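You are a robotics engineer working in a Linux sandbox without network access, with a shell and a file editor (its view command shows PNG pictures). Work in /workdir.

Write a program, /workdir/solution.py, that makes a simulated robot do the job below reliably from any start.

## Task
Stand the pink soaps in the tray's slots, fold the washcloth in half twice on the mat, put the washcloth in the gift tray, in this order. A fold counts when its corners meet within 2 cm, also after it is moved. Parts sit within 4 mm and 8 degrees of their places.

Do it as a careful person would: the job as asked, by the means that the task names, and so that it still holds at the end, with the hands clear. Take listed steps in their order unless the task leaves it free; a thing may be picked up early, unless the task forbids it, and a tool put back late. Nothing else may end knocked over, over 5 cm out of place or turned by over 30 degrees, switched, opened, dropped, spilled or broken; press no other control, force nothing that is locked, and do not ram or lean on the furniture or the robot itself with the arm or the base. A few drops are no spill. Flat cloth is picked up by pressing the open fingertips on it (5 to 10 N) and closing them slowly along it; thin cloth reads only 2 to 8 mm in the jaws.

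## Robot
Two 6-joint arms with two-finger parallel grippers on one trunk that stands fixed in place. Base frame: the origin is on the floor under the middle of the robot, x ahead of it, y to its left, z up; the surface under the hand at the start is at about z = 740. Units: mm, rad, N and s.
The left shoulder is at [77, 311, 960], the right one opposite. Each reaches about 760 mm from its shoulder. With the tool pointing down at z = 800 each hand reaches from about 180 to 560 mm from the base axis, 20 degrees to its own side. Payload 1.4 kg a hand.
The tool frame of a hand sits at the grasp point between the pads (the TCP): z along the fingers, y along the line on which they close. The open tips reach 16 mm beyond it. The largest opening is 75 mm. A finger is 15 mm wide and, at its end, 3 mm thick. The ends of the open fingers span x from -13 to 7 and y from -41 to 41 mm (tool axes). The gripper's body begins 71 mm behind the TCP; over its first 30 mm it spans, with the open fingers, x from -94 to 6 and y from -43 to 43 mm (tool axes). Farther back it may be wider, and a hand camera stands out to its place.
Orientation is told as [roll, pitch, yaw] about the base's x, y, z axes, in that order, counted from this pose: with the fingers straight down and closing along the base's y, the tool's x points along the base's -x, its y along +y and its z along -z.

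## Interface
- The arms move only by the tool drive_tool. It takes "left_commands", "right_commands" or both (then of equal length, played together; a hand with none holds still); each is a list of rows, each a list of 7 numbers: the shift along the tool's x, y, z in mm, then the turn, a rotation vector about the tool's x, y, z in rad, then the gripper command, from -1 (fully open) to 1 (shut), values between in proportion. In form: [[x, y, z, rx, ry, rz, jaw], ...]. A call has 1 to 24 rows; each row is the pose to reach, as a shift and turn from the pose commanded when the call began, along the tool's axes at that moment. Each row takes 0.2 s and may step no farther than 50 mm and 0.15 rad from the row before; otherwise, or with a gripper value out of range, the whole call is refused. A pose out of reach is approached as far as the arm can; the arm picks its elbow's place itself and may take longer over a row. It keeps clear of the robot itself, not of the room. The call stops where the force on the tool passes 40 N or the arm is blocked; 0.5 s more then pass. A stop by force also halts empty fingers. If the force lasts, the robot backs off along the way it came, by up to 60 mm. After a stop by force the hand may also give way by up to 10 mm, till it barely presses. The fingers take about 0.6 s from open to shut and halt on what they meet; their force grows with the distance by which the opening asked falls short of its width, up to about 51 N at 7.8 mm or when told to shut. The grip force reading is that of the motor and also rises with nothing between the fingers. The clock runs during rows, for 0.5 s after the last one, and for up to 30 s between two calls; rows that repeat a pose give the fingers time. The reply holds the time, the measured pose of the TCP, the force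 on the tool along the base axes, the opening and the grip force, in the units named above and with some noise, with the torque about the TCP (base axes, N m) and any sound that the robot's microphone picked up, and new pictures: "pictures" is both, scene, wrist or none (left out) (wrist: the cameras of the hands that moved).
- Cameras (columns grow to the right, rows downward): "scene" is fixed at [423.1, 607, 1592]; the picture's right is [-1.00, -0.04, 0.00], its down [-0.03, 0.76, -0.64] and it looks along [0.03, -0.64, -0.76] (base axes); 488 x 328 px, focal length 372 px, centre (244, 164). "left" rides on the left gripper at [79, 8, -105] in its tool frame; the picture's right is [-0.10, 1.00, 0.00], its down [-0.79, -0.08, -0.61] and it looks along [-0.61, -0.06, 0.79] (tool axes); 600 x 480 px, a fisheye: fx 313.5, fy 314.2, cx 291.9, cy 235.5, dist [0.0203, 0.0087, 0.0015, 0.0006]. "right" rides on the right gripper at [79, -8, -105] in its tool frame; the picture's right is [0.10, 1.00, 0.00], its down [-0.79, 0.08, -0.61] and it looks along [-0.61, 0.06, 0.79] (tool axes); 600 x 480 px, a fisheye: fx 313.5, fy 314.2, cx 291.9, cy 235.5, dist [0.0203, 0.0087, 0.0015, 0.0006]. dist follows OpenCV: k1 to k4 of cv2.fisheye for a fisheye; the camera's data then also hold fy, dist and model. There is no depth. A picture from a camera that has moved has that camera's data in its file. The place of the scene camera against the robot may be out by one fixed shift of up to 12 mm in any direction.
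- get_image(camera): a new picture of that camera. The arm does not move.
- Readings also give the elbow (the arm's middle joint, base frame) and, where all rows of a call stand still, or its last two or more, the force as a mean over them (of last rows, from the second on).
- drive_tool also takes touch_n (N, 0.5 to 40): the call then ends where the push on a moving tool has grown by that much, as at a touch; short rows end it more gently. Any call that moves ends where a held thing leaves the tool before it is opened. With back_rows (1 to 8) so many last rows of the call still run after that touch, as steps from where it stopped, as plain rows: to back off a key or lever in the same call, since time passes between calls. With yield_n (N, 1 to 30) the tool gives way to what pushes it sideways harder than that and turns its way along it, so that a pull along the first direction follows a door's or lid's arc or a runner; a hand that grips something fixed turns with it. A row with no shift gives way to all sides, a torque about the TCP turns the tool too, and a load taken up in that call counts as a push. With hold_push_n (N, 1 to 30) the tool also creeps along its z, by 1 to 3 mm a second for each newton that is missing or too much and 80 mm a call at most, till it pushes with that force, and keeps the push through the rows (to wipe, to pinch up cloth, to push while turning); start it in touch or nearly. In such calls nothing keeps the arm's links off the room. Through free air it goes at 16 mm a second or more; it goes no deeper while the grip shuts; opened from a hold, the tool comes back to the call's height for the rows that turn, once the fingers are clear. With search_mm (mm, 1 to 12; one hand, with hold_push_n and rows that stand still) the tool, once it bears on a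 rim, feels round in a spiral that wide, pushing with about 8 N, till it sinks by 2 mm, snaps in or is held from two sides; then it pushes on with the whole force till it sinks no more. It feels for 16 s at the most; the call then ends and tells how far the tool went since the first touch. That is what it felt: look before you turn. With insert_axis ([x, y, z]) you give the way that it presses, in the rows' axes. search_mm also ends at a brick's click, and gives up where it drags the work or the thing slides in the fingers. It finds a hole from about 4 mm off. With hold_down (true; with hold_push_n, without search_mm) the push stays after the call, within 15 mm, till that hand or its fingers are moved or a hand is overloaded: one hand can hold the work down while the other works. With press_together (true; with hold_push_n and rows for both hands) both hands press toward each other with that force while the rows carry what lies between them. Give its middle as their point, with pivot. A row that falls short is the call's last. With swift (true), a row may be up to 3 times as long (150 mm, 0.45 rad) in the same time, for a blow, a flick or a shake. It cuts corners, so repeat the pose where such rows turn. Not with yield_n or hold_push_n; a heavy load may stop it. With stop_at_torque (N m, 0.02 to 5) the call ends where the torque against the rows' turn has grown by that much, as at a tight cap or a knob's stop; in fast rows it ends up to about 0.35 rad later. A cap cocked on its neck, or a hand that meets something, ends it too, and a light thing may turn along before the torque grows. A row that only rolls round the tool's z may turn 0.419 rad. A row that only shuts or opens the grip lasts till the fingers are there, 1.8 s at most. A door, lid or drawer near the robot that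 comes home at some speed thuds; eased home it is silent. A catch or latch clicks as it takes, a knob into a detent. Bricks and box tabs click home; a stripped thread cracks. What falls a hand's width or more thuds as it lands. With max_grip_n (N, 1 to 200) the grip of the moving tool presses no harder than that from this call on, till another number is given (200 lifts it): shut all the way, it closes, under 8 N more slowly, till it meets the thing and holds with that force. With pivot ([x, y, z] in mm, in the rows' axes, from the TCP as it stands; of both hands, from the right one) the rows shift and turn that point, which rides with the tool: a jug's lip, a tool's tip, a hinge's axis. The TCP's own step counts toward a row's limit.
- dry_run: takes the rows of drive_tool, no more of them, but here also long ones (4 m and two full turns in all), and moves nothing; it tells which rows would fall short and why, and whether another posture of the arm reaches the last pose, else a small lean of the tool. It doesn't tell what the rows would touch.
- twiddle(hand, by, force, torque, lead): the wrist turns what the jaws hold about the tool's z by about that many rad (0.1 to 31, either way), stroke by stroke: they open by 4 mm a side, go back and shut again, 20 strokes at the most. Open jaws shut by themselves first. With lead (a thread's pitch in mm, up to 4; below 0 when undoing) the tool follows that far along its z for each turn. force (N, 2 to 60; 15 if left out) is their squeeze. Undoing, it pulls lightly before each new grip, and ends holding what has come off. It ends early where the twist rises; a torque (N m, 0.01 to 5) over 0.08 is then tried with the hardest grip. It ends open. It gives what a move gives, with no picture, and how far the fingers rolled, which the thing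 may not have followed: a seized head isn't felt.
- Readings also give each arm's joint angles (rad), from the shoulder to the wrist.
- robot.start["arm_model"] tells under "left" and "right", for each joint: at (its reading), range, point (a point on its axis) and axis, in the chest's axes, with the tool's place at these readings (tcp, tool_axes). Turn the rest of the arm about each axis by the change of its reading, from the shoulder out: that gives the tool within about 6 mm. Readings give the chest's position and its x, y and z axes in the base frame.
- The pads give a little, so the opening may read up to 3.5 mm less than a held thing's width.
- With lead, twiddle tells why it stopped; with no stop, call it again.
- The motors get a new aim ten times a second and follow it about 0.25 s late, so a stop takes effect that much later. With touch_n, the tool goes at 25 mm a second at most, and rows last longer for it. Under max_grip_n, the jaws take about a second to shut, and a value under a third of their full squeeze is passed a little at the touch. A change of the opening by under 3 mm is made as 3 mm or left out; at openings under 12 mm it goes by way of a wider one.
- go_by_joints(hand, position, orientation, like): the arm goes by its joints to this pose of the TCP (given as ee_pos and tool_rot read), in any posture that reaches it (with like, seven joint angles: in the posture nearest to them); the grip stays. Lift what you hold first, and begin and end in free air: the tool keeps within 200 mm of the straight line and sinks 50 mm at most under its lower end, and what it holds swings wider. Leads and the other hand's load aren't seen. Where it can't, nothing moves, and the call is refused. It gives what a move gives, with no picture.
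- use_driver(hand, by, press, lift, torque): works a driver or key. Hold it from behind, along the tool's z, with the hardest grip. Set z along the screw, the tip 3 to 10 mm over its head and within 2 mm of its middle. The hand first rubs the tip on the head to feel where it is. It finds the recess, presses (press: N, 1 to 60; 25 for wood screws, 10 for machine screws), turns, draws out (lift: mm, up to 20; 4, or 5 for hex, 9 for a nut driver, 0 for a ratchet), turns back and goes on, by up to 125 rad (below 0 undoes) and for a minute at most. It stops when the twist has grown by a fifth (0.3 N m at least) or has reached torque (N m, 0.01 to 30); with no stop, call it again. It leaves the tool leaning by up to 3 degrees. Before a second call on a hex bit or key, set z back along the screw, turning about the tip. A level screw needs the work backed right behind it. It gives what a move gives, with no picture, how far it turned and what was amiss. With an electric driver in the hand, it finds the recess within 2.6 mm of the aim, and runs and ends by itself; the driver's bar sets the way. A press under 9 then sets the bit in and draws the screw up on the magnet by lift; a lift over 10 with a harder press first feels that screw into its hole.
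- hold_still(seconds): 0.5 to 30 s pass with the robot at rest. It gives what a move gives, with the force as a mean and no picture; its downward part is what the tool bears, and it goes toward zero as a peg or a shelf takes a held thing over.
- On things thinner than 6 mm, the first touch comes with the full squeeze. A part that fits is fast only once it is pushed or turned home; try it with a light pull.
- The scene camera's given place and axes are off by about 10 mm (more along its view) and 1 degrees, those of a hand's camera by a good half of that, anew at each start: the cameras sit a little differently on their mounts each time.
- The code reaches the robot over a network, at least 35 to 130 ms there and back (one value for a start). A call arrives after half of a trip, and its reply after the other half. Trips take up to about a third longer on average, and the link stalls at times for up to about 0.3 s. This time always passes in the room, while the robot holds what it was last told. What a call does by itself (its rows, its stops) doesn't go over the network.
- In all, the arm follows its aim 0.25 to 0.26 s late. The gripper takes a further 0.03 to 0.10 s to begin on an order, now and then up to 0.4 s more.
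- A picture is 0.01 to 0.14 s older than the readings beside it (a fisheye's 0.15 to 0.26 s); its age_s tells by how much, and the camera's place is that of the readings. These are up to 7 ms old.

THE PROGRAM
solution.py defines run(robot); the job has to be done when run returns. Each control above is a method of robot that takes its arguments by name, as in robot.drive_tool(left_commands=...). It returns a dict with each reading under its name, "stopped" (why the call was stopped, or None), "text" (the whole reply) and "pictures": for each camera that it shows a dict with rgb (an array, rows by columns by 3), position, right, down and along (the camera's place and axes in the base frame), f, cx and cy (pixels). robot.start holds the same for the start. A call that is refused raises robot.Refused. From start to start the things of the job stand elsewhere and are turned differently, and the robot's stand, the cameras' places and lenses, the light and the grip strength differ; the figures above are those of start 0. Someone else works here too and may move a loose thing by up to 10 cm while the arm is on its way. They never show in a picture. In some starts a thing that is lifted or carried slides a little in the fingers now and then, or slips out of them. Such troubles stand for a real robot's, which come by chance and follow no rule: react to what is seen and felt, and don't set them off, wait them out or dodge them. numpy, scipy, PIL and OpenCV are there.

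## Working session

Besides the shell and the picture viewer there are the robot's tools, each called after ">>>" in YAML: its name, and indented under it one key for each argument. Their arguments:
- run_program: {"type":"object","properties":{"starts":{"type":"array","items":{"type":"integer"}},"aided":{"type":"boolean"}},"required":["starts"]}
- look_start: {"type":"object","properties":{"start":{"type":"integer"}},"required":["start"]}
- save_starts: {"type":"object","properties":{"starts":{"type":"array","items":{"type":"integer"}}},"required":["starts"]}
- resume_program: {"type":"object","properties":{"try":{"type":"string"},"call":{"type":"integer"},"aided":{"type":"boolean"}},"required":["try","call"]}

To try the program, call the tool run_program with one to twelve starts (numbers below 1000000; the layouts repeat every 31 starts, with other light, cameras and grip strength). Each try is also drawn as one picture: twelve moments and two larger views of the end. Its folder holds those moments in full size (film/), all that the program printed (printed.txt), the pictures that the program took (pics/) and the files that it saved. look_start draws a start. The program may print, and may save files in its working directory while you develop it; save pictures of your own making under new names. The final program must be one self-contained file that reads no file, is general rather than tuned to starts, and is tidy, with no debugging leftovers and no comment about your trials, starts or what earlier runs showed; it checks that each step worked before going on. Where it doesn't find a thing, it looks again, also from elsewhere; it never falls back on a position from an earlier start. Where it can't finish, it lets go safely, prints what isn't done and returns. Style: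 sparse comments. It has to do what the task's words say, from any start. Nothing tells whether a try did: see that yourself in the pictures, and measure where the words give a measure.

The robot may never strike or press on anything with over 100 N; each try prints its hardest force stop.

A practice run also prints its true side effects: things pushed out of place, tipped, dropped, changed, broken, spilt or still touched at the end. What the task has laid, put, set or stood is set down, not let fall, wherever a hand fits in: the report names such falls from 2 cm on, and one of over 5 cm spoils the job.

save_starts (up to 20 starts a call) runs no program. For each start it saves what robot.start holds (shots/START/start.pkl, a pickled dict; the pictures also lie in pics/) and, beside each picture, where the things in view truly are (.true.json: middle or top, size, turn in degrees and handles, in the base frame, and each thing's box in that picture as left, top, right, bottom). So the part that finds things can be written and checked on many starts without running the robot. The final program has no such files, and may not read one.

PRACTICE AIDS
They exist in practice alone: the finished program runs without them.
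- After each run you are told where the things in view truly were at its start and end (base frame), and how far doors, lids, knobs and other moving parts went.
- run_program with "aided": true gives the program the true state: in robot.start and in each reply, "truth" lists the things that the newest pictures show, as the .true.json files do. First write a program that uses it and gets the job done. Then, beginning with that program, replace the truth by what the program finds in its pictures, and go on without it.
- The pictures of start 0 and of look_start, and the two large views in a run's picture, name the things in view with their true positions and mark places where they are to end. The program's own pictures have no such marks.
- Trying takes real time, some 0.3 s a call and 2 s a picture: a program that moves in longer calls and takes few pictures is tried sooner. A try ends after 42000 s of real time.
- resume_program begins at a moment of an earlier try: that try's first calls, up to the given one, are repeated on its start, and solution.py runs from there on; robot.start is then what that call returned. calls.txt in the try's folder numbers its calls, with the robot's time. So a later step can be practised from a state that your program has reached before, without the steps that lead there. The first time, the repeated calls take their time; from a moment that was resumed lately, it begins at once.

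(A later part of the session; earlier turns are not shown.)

>>> run_program:
  starts: [1000,1001,1002,1003,1004]

```text
start 1000: the program ran to its end; ended at 1410 s after 701 calls; force stops 0; side effects: none; picture: runs/099_start1000/film.png
truly, at the start (base frame, mm): gift tray middle [248.0, -549.0, 756.0], turned -159.0 degrees; guest soap middle [515.0, 22.0, 767.0], turned -154.0 degrees; guest soap middle [557.0, -174.0, 767.0], turned -32.0 degrees; guest soap middle [744.0, -294.0, 767.0], turned -80.0 degrees; guest soap middle [609.0, -339.0, 767.0], turned 45.0 degrees; washcloth middle [359.0, -283.0, 760.0], its own corners [[410.0, -317.0, 745.0], [350.0, -385.0, 745.0], [289.0, -199.0, 747.0], [457.0, -164.0, 746.0]], 38% lying open; mat top [387.0, -303.0, 742.0], turned -135.0 degrees; gift tray top [279.0, -536.0, 746.0], turned -159.0 degrees
truly, at the end (base frame, mm): gift tray middle [246.0, -550.0, 756.0], turned -159.0 degrees; guest soap middle [166.0, -606.0, 772.0], turned 21.0 degrees; guest soap middle [185.0, -652.0, 772.0], turned -159.0 degrees; guest soap middle [131.0, -512.0, 772.0], turned -159.0 degrees; guest soap middle [149.0, -559.0, 772.0], turned -159.0 degrees; washcloth middle [263.0, -542.0, 759.0], its own corners [[300.0, -468.0, 750.0], [304.0, -457.0, 776.0], [300.0, -457.0, 767.0], [309.0, -461.0, 760.0]], 26% lying open; mat top [387.0, -303.0, 742.0], turned -135.0 degrees; gift tray top [278.0, -537.0, 747.0], turned -159.0 degrees
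truly, parts that move: brown mailer right inner wall turns from 90 (shut) to 0 (open) degrees: -0 at the start, -0 to -0 on the way, -0 at the end; brown mailer right wall top turns from 90 (shut) to 0 (open) degrees: -0 at the start, -0 to -0 on the way, -0 at the end; brown mailer right front ear turns from 90 (shut) to 0 (open) degrees: -0 at the start, -0 to -0 on the way, -0 at the end; brown mailer right outer wall turns from 90 (shut) to 0 (open) degrees: -0 at the start, -0 to -0 on the way, -0 at the end; brown mailer right back ear turns from 90 (shut) to 0 (open) degrees: 0 at the start, 0 to 0 on the way, 0 at the end; brown mailer right lid wing turns from 90 (shut) to 0 (open) degrees: 0 at the start, 0 to 0 on the way, 0 at the end; brown mailer front wall turns from 90 (shut) to 0 (open) degrees: 0 at the start, 0 to 0 on the way, 0 at the end; brown mailer back wall turns from 90 (shut) to 0 (open) degrees: -0 at the start, -0 to -0 on the way, -0 at the end
Done.

start 1001: the program ran to its end; ended at 2741 s after 1255 calls; force stops 0; side effects: none; picture: runs/099_start1001/film.png
truly, at the start (base frame, mm): gift tray middle [561.0, -225.0, 756.0], turned -8.0 degrees; guest soap middle [346.0, 241.0, 767.0], turned -136.0 degrees; guest soap middle [629.0, 297.0, 767.0], turned 1.0 degrees; guest soap middle [443.0, 223.0, 767.0], turned 157.0 degrees; guest soap middle [528.0, 237.0, 767.0], turned 45.0 degrees; washcloth middle [441.0, 23.0, 760.0], its own corners [[454.0, 25.0, 745.0], [529.0, -59.0, 745.0], [321.0, 30.0, 745.0], [446.0, 162.0, 746.0]], 40% lying open; mat top [488.0, 10.0, 742.0], turned -90.0 degrees; gift tray top [527.0, -220.0, 746.0], turned -8.0 degrees; brown mailer right front ear middle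 [370.0, 483.0, 741.0], turned to -0.0 degrees (shut 90.0, open 0.0); brown mailer front wall middle [369.0, 590.0, 741.0], turned to 0.0 degrees (shut 90.0, open 0.0); brown mailer right outer wall middle [447.0, 474.0, 741.0], turned to -0.0 degrees (shut 90.0, open 0.0); brown mailer right wall top middle [447.0, 443.0, 741.0], turned to -0.0 degrees (shut 90.0, open 0.0); brown mailer right inner wall middle [447.0, 413.0, 741.0], turned to -0.0 degrees (shut 90.0, open 0.0); brown mailer middle [447.0, 590.0, 741.0], turned -90.0 degrees; banded soap bar middle [448.0, 320.0, 755.0], turned -4.0 degrees; brown mailer left front ear middle [370.0, 697.0, 741.0], turned to -0.0 degrees (shut 90.0, open 0.0)
truly, at the end (base frame, mm): gift tray middle [557.0, -225.0, 756.0], turned -7.0 degrees; guest soap middle [659.0, -164.0, 774.0], turned 90.0 degrees; guest soap middle [639.0, -311.0, 772.0], turned -7.0 degrees; guest soap middle [652.0, -213.0, 773.0], turned -7.0 degrees; guest soap middle [646.0, -261.0, 773.0], turned -7.0 degrees; washcloth middle [518.0, -220.0, 759.0], its own corners [[462.0, -149.0, 763.0], [459.0, -156.0, 772.0], [454.0, -155.0, 750.0], [457.0, -147.0, 753.0]], 26% lying open; mat top [488.0, 10.0, 742.0], turned -90.0 degrees; gift tray top [523.0, -221.0, 746.0], turned -7.0 degrees; brown mailer right front ear middle [370.0, 483.0, 741.0], turned to -0.0 degrees (shut 90.0, open 0.0); banded soap bar middle [448.0, 332.0, 755.0], turned 6.0 degrees; brown mailer right inner wall middle [447.0, 413.0, 741.0], turned to -0.0 degrees (shut 90.0, open 0.0); brown mailer right wall top middle [447.0, 443.0, 741.0], turned to -0.0 degrees (shut 90.0, open 0.0); brown mailer right outer wall middle [447.0, 474.0, 741.0], turned to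 -0.0 degrees (shut 90.0, open 0.0); brown mailer front wall middle [369.0, 590.0, 741.0], turned to 0.0 degrees (shut 90.0, open 0.0); brown mailer middle [447.0, 590.0, 741.0], turned -90.0 degrees; brown mailer right back ear middle [525.0, 482.0, 741.0], turned to 0.0 degrees (shut 90.0, open 0.0)
truly, parts that move: brown mailer right front ear turns from 90 (shut) to 0 (open) degrees: -0 at the start, -0 to -0 on the way, -0 at the end; brown mailer front wall turns from 90 (shut) to 0 (open) degrees: 0 at the start, 0 to 0 on the way, 0 at the end; brown mailer right outer wall turns from 90 (shut) to 0 (open) degrees: -0 at the start, -0 to -0 on the way, -0 at the end; brown mailer right wall top turns from 90 (shut) to 0 (open) degrees: -0 at the start, -0 to -0 on the way, -0 at the end; brown mailer right inner wall turns from 90 (shut) to 0 (open) degrees: -0 at the start, -0 to -0 on the way, -0 at the end; brown mailer left front ear turns from 90 (shut) to 0 (open) degrees: -0 at the start, -0 to -0 on the way, -0 at the end; brown mailer right back ear turns from 90 (shut) to 0 (open) degrees: 0 at the start, 0 to 0 on the way, 0 at the end; brown mailer right lid wing turns from 90 (shut) to 0 (open) degrees: 0 at the start, 0 to 0 on the way, 0 at the end
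Done.

start 1002: the program ran to its end; ended at 1060 s after 496 calls; force stops 0; side effects: none; picture: runs/099_start1002/film.png
truly, at the start (base frame, mm): gift tray middle [421.0, -287.0, 756.0], turned -84.0 degrees; guest soap middle [305.0, 183.0, 767.0], turned 2.0 degrees; guest soap middle [499.0, 147.0, 767.0], turned 168.0 degrees; guest soap middle [443.0, 204.0, 767.0], turned -178.0 degrees; guest soap middle [611.0, 164.0, 767.0], turned -14.0 degrees; washcloth middle [423.0, -45.0, 762.0], its own corners [[435.0, -42.0, 745.0], [510.0, -128.0, 745.0], [305.0, -42.0, 745.0], [429.0, 93.0, 746.0]], 39% lying open; mat top [438.0, -40.0, 742.0], turned -90.0 degrees; gift tray top [418.0, -253.0, 747.0], turned -84.0 degrees; brown mailer right front ear middle [320.0, 433.0, 741.0], turned to -0.0 degrees (shut 90.0, open 0.0); brown mailer front wall middle [319.0, 540.0, 741.0], turned to 0.0 degrees (shut 90.0, open 0.0); brown mailer right outer wall middle [397.0, 424.0, 741.0], turned to -0.0 degrees (shut 90.0, open 0.0); brown mailer right wall top middle [397.0, 393.0, 741.0], turned to -0.0 degrees (shut 90.0, open 0.0); brown mailer right inner wall middle [397.0, 363.0, 741.0], turned to -0.0 degrees (shut 90.0, open 0.0); brown mailer middle [397.0, 540.0, 741.0], turned -90.0 degrees; banded soap bar middle [398.0, 270.0, 755.0], turned -4.0 degrees; brown mailer right back ear middle [475.0, 433.0, 741.0], turned to 0.0 degrees (shut 90.0, open 0.0)
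truly, at the end (base frame, mm): gift tray middle [421.0, -288.0, 756.0], turned -84.0 degrees; guest soap middle [504.0, -373.0, 772.0], turned -84.0 degrees; guest soap middle [404.0, -383.0, 772.0], turned 96.0 degrees; guest soap middle [454.0, -380.0, 772.0], turned 96.0 degrees; guest soap middle [355.0, -388.0, 772.0], turned -84.0 degrees; washcloth middle [421.0, -260.0, 759.0], its own corners [[353.0, -198.0, 750.0], [362.0, -200.0, 776.0], [359.0, -189.0, 764.0], [357.0, -194.0, 758.0]], 25% lying open; mat top [438.0, -40.0, 742.0], turned -90.0 degrees; gift tray top [418.0, -254.0, 747.0], turned -84.0 degrees; brown mailer right front ear middle [320.0, 433.0, 741.0], turned to -0.0 degrees (shut 90.0, open 0.0); brown mailer right wall top middle [397.0, 393.0, 741.0], turned to -0.0 degrees (shut 90.0, open 0.0); brown mailer right inner wall middle [397.0, 363.0, 741.0], turned to -0.0 degrees (shut 90.0, open 0.0); brown mailer right outer wall middle [397.0, 424.0, 741.0], turned to -0.0 degrees (shut 90.0, open 0.0); brown mailer front wall middle [319.0, 540.0, 741.0], turned to 0.0 degrees (shut 90.0, open 0.0); banded soap bar middle [398.0, 270.0, 755.0], turned -4.0 degrees; brown mailer middle [397.0, 540.0, 741.0], turned -90.0 degrees; brown mailer right back ear middle [475.0, 433.0, 741.0], turned to 0.0 degrees (shut 90.0, open 0.0)
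truly, parts that move: brown mailer right front ear turns from 90 (shut) to 0 (open) degrees: -0 at the start, -0 to -0 on the way, -0 at the end; brown mailer front wall turns from 90 (shut) to 0 (open) degrees: 0 at the start, 0 to 0 on the way, 0 at the end; brown mailer right outer wall turns from 90 (shut) to 0 (open) degrees: -0 at the start, -0 to -0 on the way, -0 at the end; brown mailer right wall top turns from 90 (shut) to 0 (open) degrees: -0 at the start, -0 to -0 on the way, -0 at the end; brown mailer right inner wall turns from 90 (shut) to 0 (open) degrees: -0 at the start, -0 to -0 on the way, -0 at the end; brown mailer right back ear turns from 90 (shut) to 0 (open) degrees: 0 at the start, 0 to 0 on the way, 0 at the end; brown mailer right lid wing turns from 90 (shut) to 0 (open) degrees: 0 at the start, 0 to 0 on the way, 0 at the end; brown mailer back wall turns from 90 (shut) to 0 (open) degrees: -0 at the start, -0 to -0 on the way, -0 at the end
Done.

start 1003: the program ran to its end; ended at 5046 s after 2352 calls; force stops 0; side effects: none; picture: runs/099_start1003/film.png
truly, at the start (base frame, mm): gift tray middle [612.0, -165.0, 756.0], turned -74.0 degrees; guest soap middle [252.0, 233.0, 767.0], turned -66.0 degrees; guest soap middle [455.0, 305.0, 767.0], turned 58.0 degrees; guest soap middle [523.0, 197.0, 767.0], turned 149.0 degrees; guest soap middle [418.0, 197.0, 767.0], turned -84.0 degrees; washcloth middle [341.0, -27.0, 760.0], its own corners [[354.0, -25.0, 745.0], [429.0, -109.0, 745.0], [221.0, -20.0, 745.0], [346.0, 112.0, 746.0]], 40% lying open; mat top [388.0, -40.0, 742.0], turned -90.0 degrees; gift tray top [602.0, -133.0, 747.0], turned -74.0 degrees; brown mailer right front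 ear middle [269.0, 433.0, 741.0], turned to -0.0 degrees (shut 90.0, open 0.0); brown mailer front wall middle [268.0, 540.0, 741.0], turned to 0.0 degrees (shut 90.0, open 0.0); brown mailer right outer wall middle [347.0, 424.0, 741.0], turned to -0.0 degrees (shut 90.0, open 0.0); brown mailer middle [347.0, 540.0, 741.0], turned -90.0 degrees; brown mailer right wall top middle [347.0, 393.0, 741.0], turned to -0.0 degrees (shut 90.0, open 0.0); brown mailer right inner wall middle [347.0, 363.0, 741.0], turned to -0.0 degrees (shut 90.0, open 0.0); brown mailer left front ear middle [269.0, 647.0, 741.0], turned to -0.0 degrees (shut 90.0, open 0.0); brown mailer right back ear middle [425.0, 433.0, 741.0], turned to 0.0 degrees (shut 90.0, open 0.0)
truly, at the end (base frame, mm): gift tray middle [601.0, -167.0, 756.0], turned -76.0 degrees; guest soap middle [698.0, -239.0, 772.0], turned -76.0 degrees; guest soap middle [599.0, -264.0, 774.0], turned -76.0 degrees; guest soap middle [649.0, -251.0, 773.0], turned -76.0 degrees; guest soap middle [551.0, -276.0, 774.0], turned -77.0 degrees; washcloth middle [603.0, -132.0, 759.0], its own corners [[544.0, -56.0, 768.0], [551.0, -56.0, 761.0], [551.0, -59.0, 750.0], [541.0, -68.0, 771.0]], 27% lying open; mat top [388.0, -40.0, 742.0], turned -90.0 degrees; gift tray top [593.0, -134.0, 747.0], turned -76.0 degrees; brown mailer right front ear middle [269.0, 433.0, 741.0], turned to -0.0 degrees (shut 90.0, open 0.0); brown mailer right wall top middle [347.0, 393.0, 741.0], turned to -0.0 degrees (shut 90.0, open 0.0); brown mailer right inner wall middle [347.0, 363.0, 741.0], turned to -0.0 degrees (shut 90.0, open 0.0); brown mailer right outer wall middle [347.0, 424.0, 741.0], turned to -0.0 degrees (shut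 90.0, open 0.0); banded soap bar middle [348.0, 270.0, 755.0], turned -4.0 degrees; brown mailer front wall middle [268.0, 540.0, 741.0], turned to 0.0 degrees (shut 90.0, open 0.0); brown mailer middle [347.0, 540.0, 741.0], turned -90.0 degrees; brown mailer right back ear middle [425.0, 433.0, 741.0], turned to 0.0 degrees (shut 90.0, open 0.0)
truly, parts that move: brown mailer right front ear turns from 90 (shut) to 0 (open) degrees: -0 at the start, -0 to -0 on the way, -0 at the end; brown mailer front wall turns from 90 (shut) to 0 (open) degrees: 0 at the start, 0 to 0 on the way, 0 at the end; brown mailer right outer wall turns from 90 (shut) to 0 (open) degrees: -0 at the start, -0 to -0 on the way, -0 at the end; brown mailer right wall top turns from 90 (shut) to 0 (open) degrees: -0 at the start, -0 to -0 on the way, -0 at the end; brown mailer right inner wall turns from 90 (shut) to 0 (open) degrees: -0 at the start, -0 to -0 on the way, -0 at the end; brown mailer left front ear turns from 90 (shut) to 0 (open) degrees: -0 at the start, -0 to -0 on the way, -0 at the end; brown mailer right back ear turns from 90 (shut) to 0 (open) degrees: 0 at the start, 0 to 0 on the way, 0 at the end; brown mailer right lid wing turns from 90 (shut) to 0 (open) degrees: 0 at the start, 0 to 0 on the way, 0 at the end
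Done.

start 1004: the program ran to its end; ended at 4124 s after 2016 calls; force stops 1, the hardest at 40 N; side effects: none; picture: runs/099_start1004/film.png
truly, at the start (base frame, mm): gift tray middle [486.0, -245.0, 756.0], turned -56.0 degrees; guest soap middle [476.0, 224.0, 767.0], turned -62.0 degrees; guest soap middle [287.0, 260.0, 767.0], turned -153.0 degrees; guest soap middle [384.0, 237.0, 767.0], turned 102.0 degrees; guest soap middle [602.0, 255.0, 767.0], turned -176.0 degrees; washcloth middle [353.0, 13.0, 761.0], its own corners [[392.0, 31.0, 745.0], [428.0, -75.0, 745.0], [241.0, 7.0, 744.0], [354.0, 163.0, 746.0]], 37% lying open; mat top [438.0, 10.0, 742.0], turned -90.0 degrees; gift tray top [468.0, -217.0, 747.0], turned -56.0 degrees; brown mailer right front ear middle [320.0, 483.0, 741.0], turned to -0.0 degrees (shut 90.0, open 0.0); brown mailer front wall middle [319.0, 590.0, 741.0], turned to 0.0 degrees (shut 90.0, open 0.0); brown mailer right outer wall middle [397.0, 474.0, 741.0], turned to -0.0 degrees (shut 90.0, open 0.0); brown mailer right wall top middle [397.0, 443.0, 741.0], turned to -0.0 degrees (shut 90.0, open 0.0); brown mailer right inner wall middle [397.0, 413.0, 741.0], turned to -0.0 degrees (shut 90.0, open 0.0); banded soap bar middle [398.0, 320.0, 755.0], turned -4.0 degrees; brown mailer middle [397.0, 590.0, 741.0], turned -90.0 degrees; brown mailer right back ear middle [475.0, 483.0, 741.0], turned to 0.0 degrees (shut 90.0, open 0.0)
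truly, at the end (base frame, mm): gift tray middle [486.0, -245.0, 757.0], turned -56.0 degrees; guest soap middle [558.0, -310.0, 772.0], turned 124.0 degrees; guest soap middle [517.0, -337.0, 772.0], turned 124.0 degrees; guest soap middle [601.0, -282.0, 772.0], turned -56.0 degrees; guest soap middle [475.0, -365.0, 772.0], turned -56.0 degrees; washcloth middle [469.0, -217.0, 760.0], its own corners [[384.0, -194.0, 751.0], [382.0, -193.0, 776.0], [380.0, -179.0, 762.0], [382.0, -193.0, 759.0]], 27% lying open; mat top [438.0, 10.0, 742.0], turned -90.0 degrees; gift tray top [467.0, -217.0, 747.0], turned -56.0 degrees; brown mailer right front ear middle [320.0, 483.0, 741.0], turned to -0.0 degrees (shut 90.0, open 0.0); banded soap bar middle [398.0, 320.0, 755.0], turned -4.0 degrees; brown mailer right inner wall middle [397.0, 413.0, 741.0], turned to -0.0 degrees (shut 90.0, open 0.0); brown mailer right wall top middle [397.0, 443.0, 741.0], turned to -0.0 degrees (shut 90.0, open 0.0); brown mailer right outer wall middle [397.0, 474.0, 741.0], turned to -0.0 degrees (shut 90.0, open 0.0); brown mailer front wall middle [319.0, 590.0, 741.0], turned to 0.0 degrees (shut 90.0, open 0.0); brown mailer right back ear middle [475.0, 483.0, 741.0], turned to 0.0 degrees (shut 90.0, open 0.0); brown mailer middle [397.0, 590.0, 741.0], turned -90.0 degrees
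truly, parts that move: brown mailer right front ear turns from 90 (shut) to 0 (open) degrees: -0 at the start, -0 to -0 on the way, -0 at the end; brown mailer front wall turns from 90 (shut) to 0 (open) degrees: 0 at the start, 0 to 0 on the way, 0 at the end; brown mailer right outer wall turns from 90 (shut) to 0 (open) degrees: -0 at the start, -0 to -0 on the way, -0 at the end; brown mailer right wall top turns from 90 (shut) to 0 (open) degrees: -0 at the start, -0 to -0 on the way, -0 at the end; brown mailer right inner wall turns from 90 (shut) to 0 (open) degrees: -0 at the start, -0 to -0 on the way, -0 at the end; brown mailer right back ear turns from 90 (shut) to 0 (open) degrees: 0 at the start, 0 to 0 on the way, 0 at the end; brown mailer right lid wing turns from 90 (shut) to 0 (open) degrees: 0 at the start, 0 to 0 on the way, 0 at the end; brown mailer back wall turns from 90 (shut) to 0 (open) degrees: -0 at the start, -0 to -0 on the way, -0 at the end
Done.
```

```bash
cd /workdir; ls runs | tail -8; ls runs/099_start1001; cat runs/099_start1001/printed.txt; ls runs/099_start1001/film
```

```text
097_start200
097_start208
098_start189
099_start1000
099_start1001
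099_start1002
099_start1003
099_start1004
calls.txt
film
film.png
pics
printed.txt
solution.py
Done.
00_0s.png
01_91s.png
02_373s.png
03_626s.png
04_882s.png
05_1365s.png
06_1518s.png
07_1916s.png
08_2039s.png
09_2272s.png
10_2670s.png
11_2741s.png
```

```bash
cd /workdir; cat src/d_soaps.py
```

```text
# ---------------------------------------------------------------- planning the soaps' ways

HOVER = 60.0
SOAP_GRIP_N = 30
GRASP_KINDS = [(across, lean) for across, leans in enumerate([range(-50, 66, 5), range(-90, 91, 5)]) for lean in np.radians(leans)]
# The turns that leave a soap as it is.
TWINS = np.array([rot_y(a) @ rot_z(b) for a in np.arange(4) * np.pi / 2 for b in (0, np.pi)])


def grasp_on_soap(across, lean):
    """The tool's pose in the soap's frame, with the fingers on its broad faces or across its width."""
    R = hand_turn(across * np.pi / 2, lean)
    return min(20, 46 * (np.pi / 2 - abs(lean))) * UP - 9 * R[:, 2] * [1, 1, 0], R


def grasp_width(across):
    return 2 * SOAP_HALF[1 - across]


def slot_pose(tray, index):
    """Where a soap is when it stands in a slot."""
    return compose(tray, (np.array([SLOT_X, SLOT_YS[index], TRAY_FLOOR + SOAP_HALF[2]]), np.eye(3)))


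def tray_box(tray):
    return Box(compose(tray, (UP * TRAY_HEIGHT / 2, np.eye(3))), [*TRAY_HALF, TRAY_HEIGHT / 2])


def tray_parts(tray):
    """The tray's walls and the block with its slots."""
    parts = [((-127, 0), (3, TRAY_HALF[1])), ((93, 0), (37, TRAY_HALF[1]))] + [((0, y), (TRAY_HALF[0], 3)) for y in (-101, 101)]
    return [Box(compose(tray, (np.array([*middle, TRAY_HEIGHT / 2]), np.eye(3))), [*half, TRAY_HEIGHT / 2]) for middle, half in parts]


def grasp_costs(rig, arm, places, grasp, width, things):
    """How awkward a grasp is at each twin of each place of a soap."""
    twins = np.array([place[1] for place in places])[:, None] @ TWINS
    p, R = compose((np.array([place[0] for place in places])[:, None], twins), grasp)
    tried = (R[..., 2, 2] < -0.41) & ((twins[..., 2, 2] > 0.6) | (np.abs(twins[..., 2, 1]) > 0.5))
    poses = [(p[tried] + z * UP, R[tried]) for z in (0, HOVER)]
    (low, high), margin = map(arm.joints, poses), np.minimum(*map(arm.leeway, poses))
    costs, fine = np.full(tried.shape, np.inf), margin > 0.04
    tried[tried] = fine
    if fine.any():
        things = [*things, rig.waiting(rig.other(arm))]
        centres, radii = arm.body(low[fine], width + 20, NO_LOAD)
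        room = np.minimum(rig.room((centres + np.where(radii > 0, 0, 9)[:, None] * UP, radii), things),
                          rig.room(arm.body(high[fine], width + 20, NO_LOAD), things))
        cost = 0.6 * np.arccos(np.minimum(-R[tried][:, 2, 2], 1)) ** 2 + 8 * np.maximum(0.3 - margin[fine], 0) + 0.4 * np.maximum(9 - room, 0)
        costs[tried] = np.where(room > 3, cost + width / 300, np.inf)
    return costs


def reach_costs(rig, trays):
    """How awkward the worst slot is to get at, for each of some poses of the tray."""
    slots = [slot_pose(tray, i) for tray in trays for i in range(len(SLOT_YS))]
    rims = [Box(tray_box(trays[0]).pose, [900, 900, TRAY_HEIGHT / 2])]
    costs = [grasp_costs(rig, arm, slots, grasp_on_soap(*kind), grasp_width(kind[0]), rims).min(1) for arm in rig.arms for kind in GRASP_KINDS]
    return np.min(costs, axis=0).reshape(len(trays), -1).max(1)


def resting_places(mat, things):
    """Free, level places on the bench where a soap can be stood or laid on its way."""
    places = []
    for x, y in itertools.product(np.arange(-130, 240, 35), np.arange(-400, 300, 35)):
        centre, edge = to_world(mat, [x, y, 0]), max(abs(x), abs(y)) - MAT_HALF
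        if abs(edge) > 32 and all(thing.gap(at_height(centre, 750)) > 52 for thing in things):
            floor = at_height(centre, MAT_Z if edge < 0 else TABLE_Z)
            places += [(floor + SOAP_HALF[2] * UP, rot_z(yaw)) for yaw in np.arange(6) * np.pi / 6]
            places += [(floor + SOAP_HALF[1] * UP, rot_z(yaw) @ rot_x(np.pi / 2)) for yaw in np.arange(3) * np.pi / 6]
    return places


class Ways:
    """The easiest ways into one slot, straight or by setting a soap down and taking it anew."""

    def __init__(self, rig, slot, things):
        self.rig, self.things = rig, things
        self.places = [slot] + resting_places(rig.mat, things)
        self.grasps = [(arm, grasp_on_soap(*kind), grasp_width(kind[0])) for arm in rig.arms for kind in GRASP_KINDS]
        costs = np.array([grasp_costs(rig, arm, self.places, *rest, things).min(1) for arm, *rest in self.grasps])
        self.from_place = np.r_[0.0, np.full(len(self.places) - 1, np.inf)]
        for _ in range(3):
            self.from_place[1:] = 2.0 + (costs[:, 1:] + (costs + self.from_place).min(1)[:, None]).min(0)
        self.from_grasp = (costs + self.from_place).min(1)

    def pick(self, soap, things, blocked):
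        """The whole cost, the arm, the twin of the soap's pose, the grasp on that and its width. Poses like the blocked ones cost more."""
        costs = np.array([grasp_costs(self.rig, arm, [soap], *rest, things)[0] for arm, *rest in self.grasps])
        costs += self.from_grasp[:, None]
        turns = soap[1] @ TWINS @ np.array([grasp[1] for _, grasp, _ in self.grasps])[:, None]
        for p, R in blocked:
            costs += 3 * (norm(p - soap[0]) < 60) * ((turns * R).sum((-1, -2)) > 2.3)
        index, twin = np.unravel_index(costs.argmin(), costs.shape)
        arm, grasp, width = self.grasps[index]
        return costs.min(), arm, (soap[0], soap[1] @ TWINS[twin]), grasp, width

    def place(self, arm, grasp, width):
        """Where to put a soap that is held so, and whether that is the slot; None if nowhere."""
        costs = grasp_costs(self.rig, arm, self.places, grasp, width, self.things) + np.minimum(self.from_place, 50)[:, None]
        index, twin = np.unravel_index(costs.argmin(), costs.shape)
        centre, R = self.places[index]
        return ((centre, R @ TWINS[twin]), index == 0) if np.isfinite(costs.min()) else None


# ---------------------------------------------------------------- the soaps

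SLOT_DEPTH = TRAY_HEIGHT - TRAY_FLOOR
# A soap stands either on its slot's floor or, wedged, well over this height above it.
SEATED = 5.5
SLOT_SEARCH = [(0, 0), (0, 0), (2.5, 0), (-2.5, 0), (0, 2), (0, -2), (5, 0), (-5, 0), (2.5, 2), (-2.5, -2), (2.5, -2), (-2.5, 2)]


class Soaps:
    """Stands the soaps in the tray's slots."""

    def __init__(self, rig):
        self.rig = rig
        self.tray = self.cloth = self.bystanders = self.scene = None
        self.held = self.grasp = self.pattern = None
        self.filled, self.loose, self.blocked = [], [], []
        self.drawn = np.zeros(4)

    def run(self):
        surprises = 0
        self.take_stock()
        while len(self.filled) < len(SLOT_YS):
            try:
                self.advance()
                if len(self.filled) == len(SLOT_YS):
                    self.inspect_tray()
            except Surprise as surprise:
                note('SURPRISE', surprise)  #dev
                surprises += 1
                if surprises > 14:
                    raise Trouble(str(surprise))
                self.take_stock()

    def boxes(self, without=None):
        soaps = [slot_pose(self.tray, i) for i in self.filled] + [soap for soap in self.loose if soap is not without]
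        return [Box(soap, SOAP_HALF) for soap in soaps]

    def things(self, without=None):
        return [tray_box(self.tray), self.cloth, self.bystanders, *self.boxes(without)]

    def solids(self, without=None):
        """The things without the cloth, and with the tray hollow."""
        return [*tray_parts(self.tray), self.bystanders, *self.boxes(without)]

    def inspect_tray(self):
        """Find the tray and see that the filled slots still are; gives the views taken."""
        rig = self.rig
        rig.park(*rig.arms)
        self.scene = rig.scene_view()
        views = [self.scene]
        first = find_tray(views, self.tray, self.filled)
        spots = [pose[0] for pose in (first and first.pose, self.tray) if pose]
        for spot in spots + [to_world(rig.mat, [x, -290, 0]) for x in (0, 150, -100)]:
            close = rig.look(rig.right, at_height(spot, 765), 320, 3, 140)
            views += close
            fit = find_tray(close, self.tray, self.filled) if close else None
            keep_views('tray', views, fit and fit.pose)  #dev
            if fit:
                snap_fit('tray', fit, 260, 1)  #dev
                self.tray = fit.pose
                self.filled = [i for i in self.filled if self.slot_is_covered(close, i)]
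                note('tray', show_pose(self.tray), fit.support, fit.in_sight, self.filled)  #dev
                rig.park(*rig.arms)
                return views
        raise Trouble("the tray was not found")

    def check_tray(self):
        """Inspect the tray if the scene camera shows wood in other places than it did."""
        views, points = (self.scene, self.rig.scene_view()), Grid(self.tray[0], 220, 4).points(TABLE_Z + TRAY_HEIGHT / 2)
        clear = np.all([view.look_up(view.open * view.lit * (1 - view.yellow()), points) > 0.9 for view in views], axis=0)
        before, now = (view.look_up(view.wood(), points) for view in views)
        changed = ndimage.binary_opening(clear & (np.abs(now - before) > 0.7), iterations=1)
        note('  tray?', changed.sum(), (clear & (before > 0.5)).sum())  #dev
        if changed.sum() > 150:
            self.inspect_tray()

    def recount(self):
        """See that the soaps still stand in their slots."""
        views = self.rig.look(self.rig.right, at_height(self.tray[0], 765), 320, 3, 140)
        self.filled = [i for i in self.filled if self.slot_is_covered(views, i)]
        if len(self.filled) < len(SLOT_YS):
            raise Trouble("a soap has left its slot")

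    def refit_tray(self, view, filled):
        return Fit([view], functools.partial(tray_model, filled=filled), self.tray, [4, 4, 1.5, 0.005, 0.005, 0.02], (10, 6, 4, 3, 3))

    def confirm_tray(self, view):
        """The tray's pose as a close view shows it."""
        fit = self.refit_tray(view, self.filled)
        note('tray seen', diff(fit.pose, self.tray), fit.support, fit.in_sight)  #dev
        if fit.support < max(25, 0.25 * fit.in_sight):
            raise Surprise("the tray is no longer where it was")
        return fit.pose

    def slot_view(self, slot, slant):
        rig, soap = self.rig, slot_pose(self.tray, slot)
        arm = rig.nearer_arm(soap[0])
        side = at_height(slant * unit(arm_base(arm.side)[:2] - soap[0][:2]), 1)
        return rig.look_from(arm, soap[0], unit(side), Box(soap, SOAP_HALF + 15).corners(), 815)

    def rise(self, view, slot):
        """How far from its proper height the soap in a slot stands; the slot's depth if it doesn't show in it."""
        home = slot_pose(self.refit_tray(view, self.filled + [slot]).pose, slot)
        fits = [Fit([view], soap_top_model, shifted(home, z * UP), [1, 0.7, 8, 0.02, 0.03, 0.02], (10, 7, 4, 3, 3), home[1])
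                for z in (0, SLOT_DEPTH / 2, SLOT_DEPTH)]
        fit = max(fits, key=lambda fit: fit.support)
        keep_views('rise', [view], self.tray, self.filled, slot)  #dev
        note('  rise', slot, diff(fit.pose, home), [(round(f.pose[0][2] - home[0][2], 1), int(f.support), int(f.in_sight)) for f in fits])  #dev
        return abs(fit.pose[0][2] - home[0][2]) if fit.support >= 22 else SLOT_DEPTH

    def stands_out(self, view, slot):
        """Whether the soap in a slot shows beyond its proper outline, as one that is wedged on a corner does from above."""
        home = slot_pose(self.refit_tray(view, self.filled + [slot]).pose, slot)
        rest = view.without([Box(soap, SOAP_HALF + 1) for soap in (home, *[box.pose for box in self.boxes()])])
        points = to_world(home, np.array(list(itertools.product(np.arange(-42, 43, 2), [0], np.arange(0, 52, 2)))))
        beyond = view.look_up(soap_mask(view, norm(view.pose[0] - home[0])) * rest.open, points[None]).mean()
        keep_views('above', [view], self.tray, self.filled, slot)  #dev
        note('  beyond', slot, '%.3f' % beyond, to_local(home, view.pose[0]))  #dev
        return beyond > 0.025

    def is_seated(self, slot, view=None):
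        low = view and self.rise(view, slot) < SEATED or self.rise(self.slot_view(slot, 1), slot) < SEATED
        return low and not self.stands_out(self.slot_view(slot, 0), slot)

    def slot_is_covered(self, views, index):
        soap = slot_pose(self.tray, index)
        points = to_world(soap, np.array(list(itertools.product((-20, 0, 20), (-7, 7), (8, 22)))))[None]
        cover = hull(views, [soap_mask(view, norm(view.pose[0] - soap[0])) for view in views], points, 0.5).mean()
        note('  slot cover', index, cover)  #dev
        return cover > 0.65

    def take_stock(self):
        rig = self.rig
        views = self.inspect_tray()
        outlooks = [(rig.left, -80, 270), (rig.left, 90, 260), (rig.left, 0, 60), (rig.right, 120, -60), (rig.right, -80, -200), (rig.left, 0, 420)]
        for count, (arm, x, y) in enumerate(outlooks):
            rig.park(rig.other(arm))
            views += rig.look(arm, to_world(rig.mat, [x, y, 20]), 330, 2, 110)
            if count and self.find_loose(views):
                break
        keep_views('stock', views, self.tray, self.loose)  #dev
        note('heaps', [int(h.mask.sum() * 25) for h in (self.cloth, self.bystanders)])  #dev

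    def find_loose(self, views):
        """Find the things on the bench; whether all soaps are accounted for then."""
        self.cloth = find_heap(views, [view.yellow() for view in views], 785)
        self.bystanders = find_heap(views, [without_holes(view.green() * view.open) for view in views], 772)
        self.loose = [soap for soap in find_soaps(views) if self.is_plain_case(soap)]
        while len(self.boxes()) + (self.held is not None) < len(SLOT_YS):
            stray = self.seek_stray(views)
            if stray is None:
                return False
            slots = [i for i in range(len(SLOT_YS)) if norm(stray[0] - slot_pose(self.tray, i)[0]) < 8 and i not in self.filled]
            if slots and self.is_seated(slots[0]):
                self.filled += slots
            else:
                self.loose.append(stray)
        return True

    def is_on_tray(self, soap):
        return tray_box(self.tray).gap(at_height(soap[0], 750)) < 8

    def is_plain_case(self, soap):
        """Whether a soap seems to rest on the bare bench, at a place where no grasp has failed."""
        return not self.is_on_tray(soap) and self.cloth.gap(at_height(soap[0], 750)) > 30 and all(norm(soap[0] - p) > 40 for p, _ in self.blocked)

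    def seek_stray(self, views):
        """Have a close look at what is pink in some views and none of the known soaps; its pose if it is a soap."""
        place = pinkest_place([view.without(self.boxes()) for view in views])
        if place is None:
            return None
        arm, around, close = self.rig.nearer_arm(place), Box((place, np.eye(3)), [42, 42, 30]).corners(), []
        for bearing in heading(arm_base(arm.side) - place) + np.arange(4) * np.pi / 2:
            with contextlib.suppress(Surprise):
                close.append(self.rig.look_from(arm, place, unit(at_height(direction(bearing), 1.2)), around, 815))
        keep_views('stray', close, [box.pose for box in self.boxes()], place, truth('guest soap'))  #dev
        return find_stray([view.without(self.boxes()) for view in close])

    def advance(self):
        """Bring one soap into a slot, or a step nearer to it."""
        rig = self.rig
        if not self.loose and self.held is None:
            raise Surprise("no more soaps were found")
        if self.held is None and reach_costs(rig, [self.tray])[0] > 1.5:
            self.draw_tray_nearer()
        empty = sorted(set(range(len(SLOT_YS))) - set(self.filled), key=lambda i: -norm(slot_pose(self.tray, i)[0] - arm_base(-1)))
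        # A soap that has fallen on the tray may bar the slots, so it goes first.
        first = max(filter(self.is_on_tray, self.loose), key=lambda soap: soap[0][2], default=None)
        choice = [first] if first else self.loose
        for obstacles, slot in itertools.product((self.things, self.solids), empty):
            ways = Ways(rig, slot_pose(self.tray, slot), self.things(first))
            if self.held is not None:
                break
            picks = [ways.pick(soap, obstacles(soap), self.blocked) for soap in choice]
            best = int(np.argmin([pick[0] for pick in picks]))
            if np.isfinite(picks[best][0]):
                note('PICK slot', slot, picks[best][0], picks[best][1].name, show_pose(picks[best][2]), picks[best][4], np.degrees(np.arccos(-picks[best][3][1][2, 2])))  #dev
                self.loose = [soap for soap in self.loose if soap is not choice[best]]
                self.take(*picks[best][1:])
                ways.things = self.things()
                break
        else:
            raise Trouble("no soap can be brought to the slots that are still empty")
        arm, width, in_hand = self.held
        target = ways.place(arm, inverse(in_hand), width) or ways.place(arm, self.grasp, width)
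        if target is None:
            raise Trouble("there is nowhere to put the soap that is held")
        note('PLACE', show_pose(target[0]), target[1])  #dev
        if target[1]:
            self.insert(target[0], slot)
        else:
            self.set_down(target[0])

    def draw_tray_nearer(self):
        """Draw the tray by a wall, as little as it takes for the hands to reach all its slots."""
        rig, steps = self.rig, np.arange(-60, 61, 10)
        frame = np.r_[self.tray[0][:2], heading(self.tray[1][:, 0]), 1]
        moves = np.array(list(itertools.product(steps, steps, np.radians([-20, -10, 0, 10, 20]), [0])))
        rims = placed(frame + moves, rim(TRAY_HALF, 30, 0)[0], TABLE_Z + 15)[..., :3]
        on_mat = np.maximum(MAT_HALF - np.abs(to_local(rig.mat, rims)[..., :2]).max(-1), 0).max(-1)
        trays = [(at_height(goal, self.tray[0][2]), rot_z(goal[2])) for goal in frame + moves]
        in_all = self.drawn + moves
        costs = reach_costs(rig, trays) + (norm(in_all[:, :2]) / 40) ** 6 + (in_all[:, 2] / 0.36) ** 6 + np.abs(moves[:, 2]) + on_mat / 20
        costs += 0.6 * moves.any(1)
        room = rig.room((rims, 0), [self.cloth, self.bystanders] + [Box(soap, SOAP_HALF) for soap in self.loose], floor=0)
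        best = np.argmin(np.where(room > 5, costs, np.inf))
        x, y = TRAY_HALF - TRAY_WALL / 2
        walls = [(-x, 0, 0, 0)] + [(BED_X, side * y, 0, np.pi / 2) for side in (-1, 1)]
        tasks = [Task(arm, WALL_GRIP, *placed([frame, frame + moves[best]], [wall], TABLE_Z + 15)) for arm in rig.arms for wall in walls]
        plan = best_plan(rig, tasks, [task.cost() for task in tasks], lambda task: [task], self.things()[1:])
        note('DRAW TRAY', moves[best], costs[best], plan and plan[2])  #dev
        if plan and moves[best].any():
            arm = plan[1].arm
            start, end = zip(*fingers_at(plan[2][arm]))
            rig.park(rig.other(arm))
            rig.swing({arm: arm.joints(shifted(start, HOVER * UP))}, {arm: WALL_GRIP.opening})
            self.confirm_tray(rig.view(arm))
            self.grip(arm, start, TRAY_WALL)
            rig.follow({arm: [end]}, 8)
            rig.stay([arm], 4, {arm: WALL_GRIP.opening})
            self.withdraw(arm, end)
            self.tray = trays[best]
            self.take_stock()
            self.drawn += [*(self.tray[0][:2] - frame[:2]), wrap(heading(self.tray[1][:, 0]) - frame[2]), 0]

    def take(self, arm, soap, grasp, width):
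        rig = self.rig
        rig.park(rig.other(arm))
        rig.swing({arm: arm.joints(shifted(compose(soap, grasp), HOVER * UP))}, {arm: width + 20})
        view = rig.view(arm)
        fit = fit_resting_soap([view], soap, 4, (14, 9, 6, 4, 3, 3))
        keep_views('hover', [view], soap)  #dev
        if fit is None or norm(fit.pose[0] - soap[0]) > 12:
            self.blocked.append(compose(soap, grasp))
            raise Surprise("a soap is no longer where it was")
        note('hover', diff(fit.pose, soap), fit.support, fit.in_sight, fit.cover)  #dev
        soap = fit.pose
        pose = compose(soap, grasp)
        self.grip(arm, pose, width)
        close = rig.view(arm)
        keep_views('closed', [close], arm.pose, soap, grasp)  #dev
        guess = Pattern(view, soap).follow(close, compose(arm.pose, self.squared(compose(inverse(arm.pose), soap), grasp)), arm.pose[1], turns=False)
        fit = Fit([close.unmasked()], soap_model, guess, [0.7, 0.5, 0.7, 0.003, 0.004, 0.003], (4, 3, 3), arm.pose[1])
        note('in hand', diff(fit.pose, soap), fit.support)  #dev
        self.grasp, self.pattern = grasp, Pattern(close, fit.pose)
        self.hold(arm, width, compose(inverse(arm.pose), fit.pose))
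        self.withdraw(arm, pose)
        self.check_grip()

    def grip(self, arm, pose, width):
        rig = self.rig
        rig.settle({arm: shifted(pose, 32 * UP)}, 1.5)
        if rig.miss(arm, pose) > 8 or not rig.follow({arm: [pose]}, 14) or arm.pose[0][2] > pose[0][2] + 9:
            self.blocked.append(pose)
            self.withdraw(arm, pose)
            raise Surprise("the fingers met something on their way down")
        rig.stay([arm], 6, {arm: [0] * 6}, max_grip_n=SOAP_GRIP_N)
        note('gripped', arm.width, diff(arm.pose, pose))  #dev
        if abs(arm.width - width + 1) > 4:
            self.blocked.append(pose)
            rig.stay([arm], 3, {arm: min(arm.width + 20, FULL_OPENING)})
            self.withdraw(arm, pose)
            raise Surprise("the fingers missed what they were to take")

    @staticmethod
    def squared(in_hand, grasp):
        """A soap's pose in the hand once the fingers have centred it and turned it to their faces."""
        ideal = inverse(grasp)[1]
        return in_hand[0] * [1, 0, 1], rot_y(rotvec(in_hand[1] @ ideal.T)[1]) @ ideal

    def hold(self, arm, width, in_hand):
        self.held, arm.load = (arm, width, in_hand), Box(in_hand, SOAP_HALF).corners()

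    def withdraw(self, arm, pose):
        self.rig.follow({arm: [shifted(pose, HOVER * UP)]}, 18, pushes={arm: np.zeros(3)})

    def check_grip(self):
        arm, width, _ = self.held
        if abs(arm.width - width + 1) > 4:
            self.held, arm.load = None, NO_LOAD
            self.rig.stay([arm], 3, {arm: FULL_OPENING})
            raise Surprise("a soap slipped out of the fingers")

    def measure_held(self):
        """Look at the soap in the hand; gives the view."""
        self.check_grip()
        arm, width, in_hand = self.held
        view = self.rig.view(arm)
        keep_views('over', [view], arm.pose, in_hand, self.tray)  #dev
        self.hold(arm, width, compose(inverse(arm.pose), self.pattern.follow(view, compose(arm.pose, in_hand), arm.pose[1])))
        return view

    def hover_over(self, target):
        """Carry the soap over a place and look at both."""
        arm, _, in_hand = self.held
        self.rig.swing({arm: arm.joints(shifted(compose(target, inverse(in_hand)), HOVER * UP))})
        return self.measure_held()

    def let_go(self, pose):
        arm, width, _ = self.held
        self.rig.stay([arm], 4, {arm: width + 14}, {arm: np.zeros(3)})
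        self.held, arm.load = None, NO_LOAD
        self.withdraw(arm, pose)

    def set_down(self, target):
        rig, arm = self.rig, self.held[0]
        view = self.hover_over(target)
        around = Grid(target[0], 30, 3).points(TABLE_Z + 2)
        if view.look_up((1 - view.plain()) * view.lit * view.open, around).mean() > 0.2:
            raise Surprise("something lies where a soap was to be put")
        pose = compose(target, inverse(self.held[2]))
        rig.follow({arm: [shifted(pose, 10 * UP)]}, 18)
        rig.follow({arm: [pose]}, 6, pushes={arm: -2.5 * UP})
        soap = compose(arm.pose, self.held[2])
        note('stood', diff(soap, target))  #dev
        self.let_go(pose)
        self.loose.append((at_height(soap[0], target[0][2]), rot_z(rotvec(soap[1] @ target[1].T)[2]) @ target[1]))

    def set_aside(self):
        """Set a soap that is still held down on a free place."""
        if self.held is not None:
            arm, width, in_hand = self.held
            places = resting_places(self.rig.mat, self.things())
            costs = grasp_costs(self.rig, arm, places, inverse(in_hand), width, self.things())
            index, twin = np.unravel_index(costs.argmin(), costs.shape)
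            if np.isfinite(costs.min()):
                self.set_down((places[index][0], places[index][1] @ TWINS[twin]))

    def insert(self, target, slot):
        arm = self.held[0]
        for offset in SLOT_SEARCH:
            tray = self.confirm_tray(self.hover_over(target))
            place = compose(compose(tray, compose(inverse(self.tray), target)), (np.array([*offset, 0.0]), np.eye(3)))
            pose = compose(place, inverse(self.held[2]))
            if self.lower_into_slot(arm, pose):
                break
            self.withdraw(arm, pose)
        else:
            self.set_aside()
            raise Surprise("a soap does not go into its slot")
        self.check_grip()
        self.let_go(pose)
        if not self.is_seated(slot, self.rig.view(arm)):
            raise Surprise("a soap is wedged in its slot")
        self.filled.append(slot)

    def lower_into_slot(self, arm, pose):
        """Whether the soap gets past the slot's rim and down to its floor."""
        rig = self.rig
        rig.settle({arm: shifted(pose, (SLOT_DEPTH + 5) * UP)}, 0.7, 4)
        if rig.miss(arm, pose) > 8:
            return False
        for height, push, slack in ((SLOT_DEPTH - 12, 0, 6.5), (0, 3, 5)):
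            went = rig.follow({arm: [shifted(pose, height * UP)]}, 6, pushes={arm: -push * UP})
            note('seated' if push else 'entering', arm.pose[0] - pose[0], arm.force)  #dev
            if not went or arm.pose[0][2] > pose[0][2] + height + slack:
                return False
        return True
```

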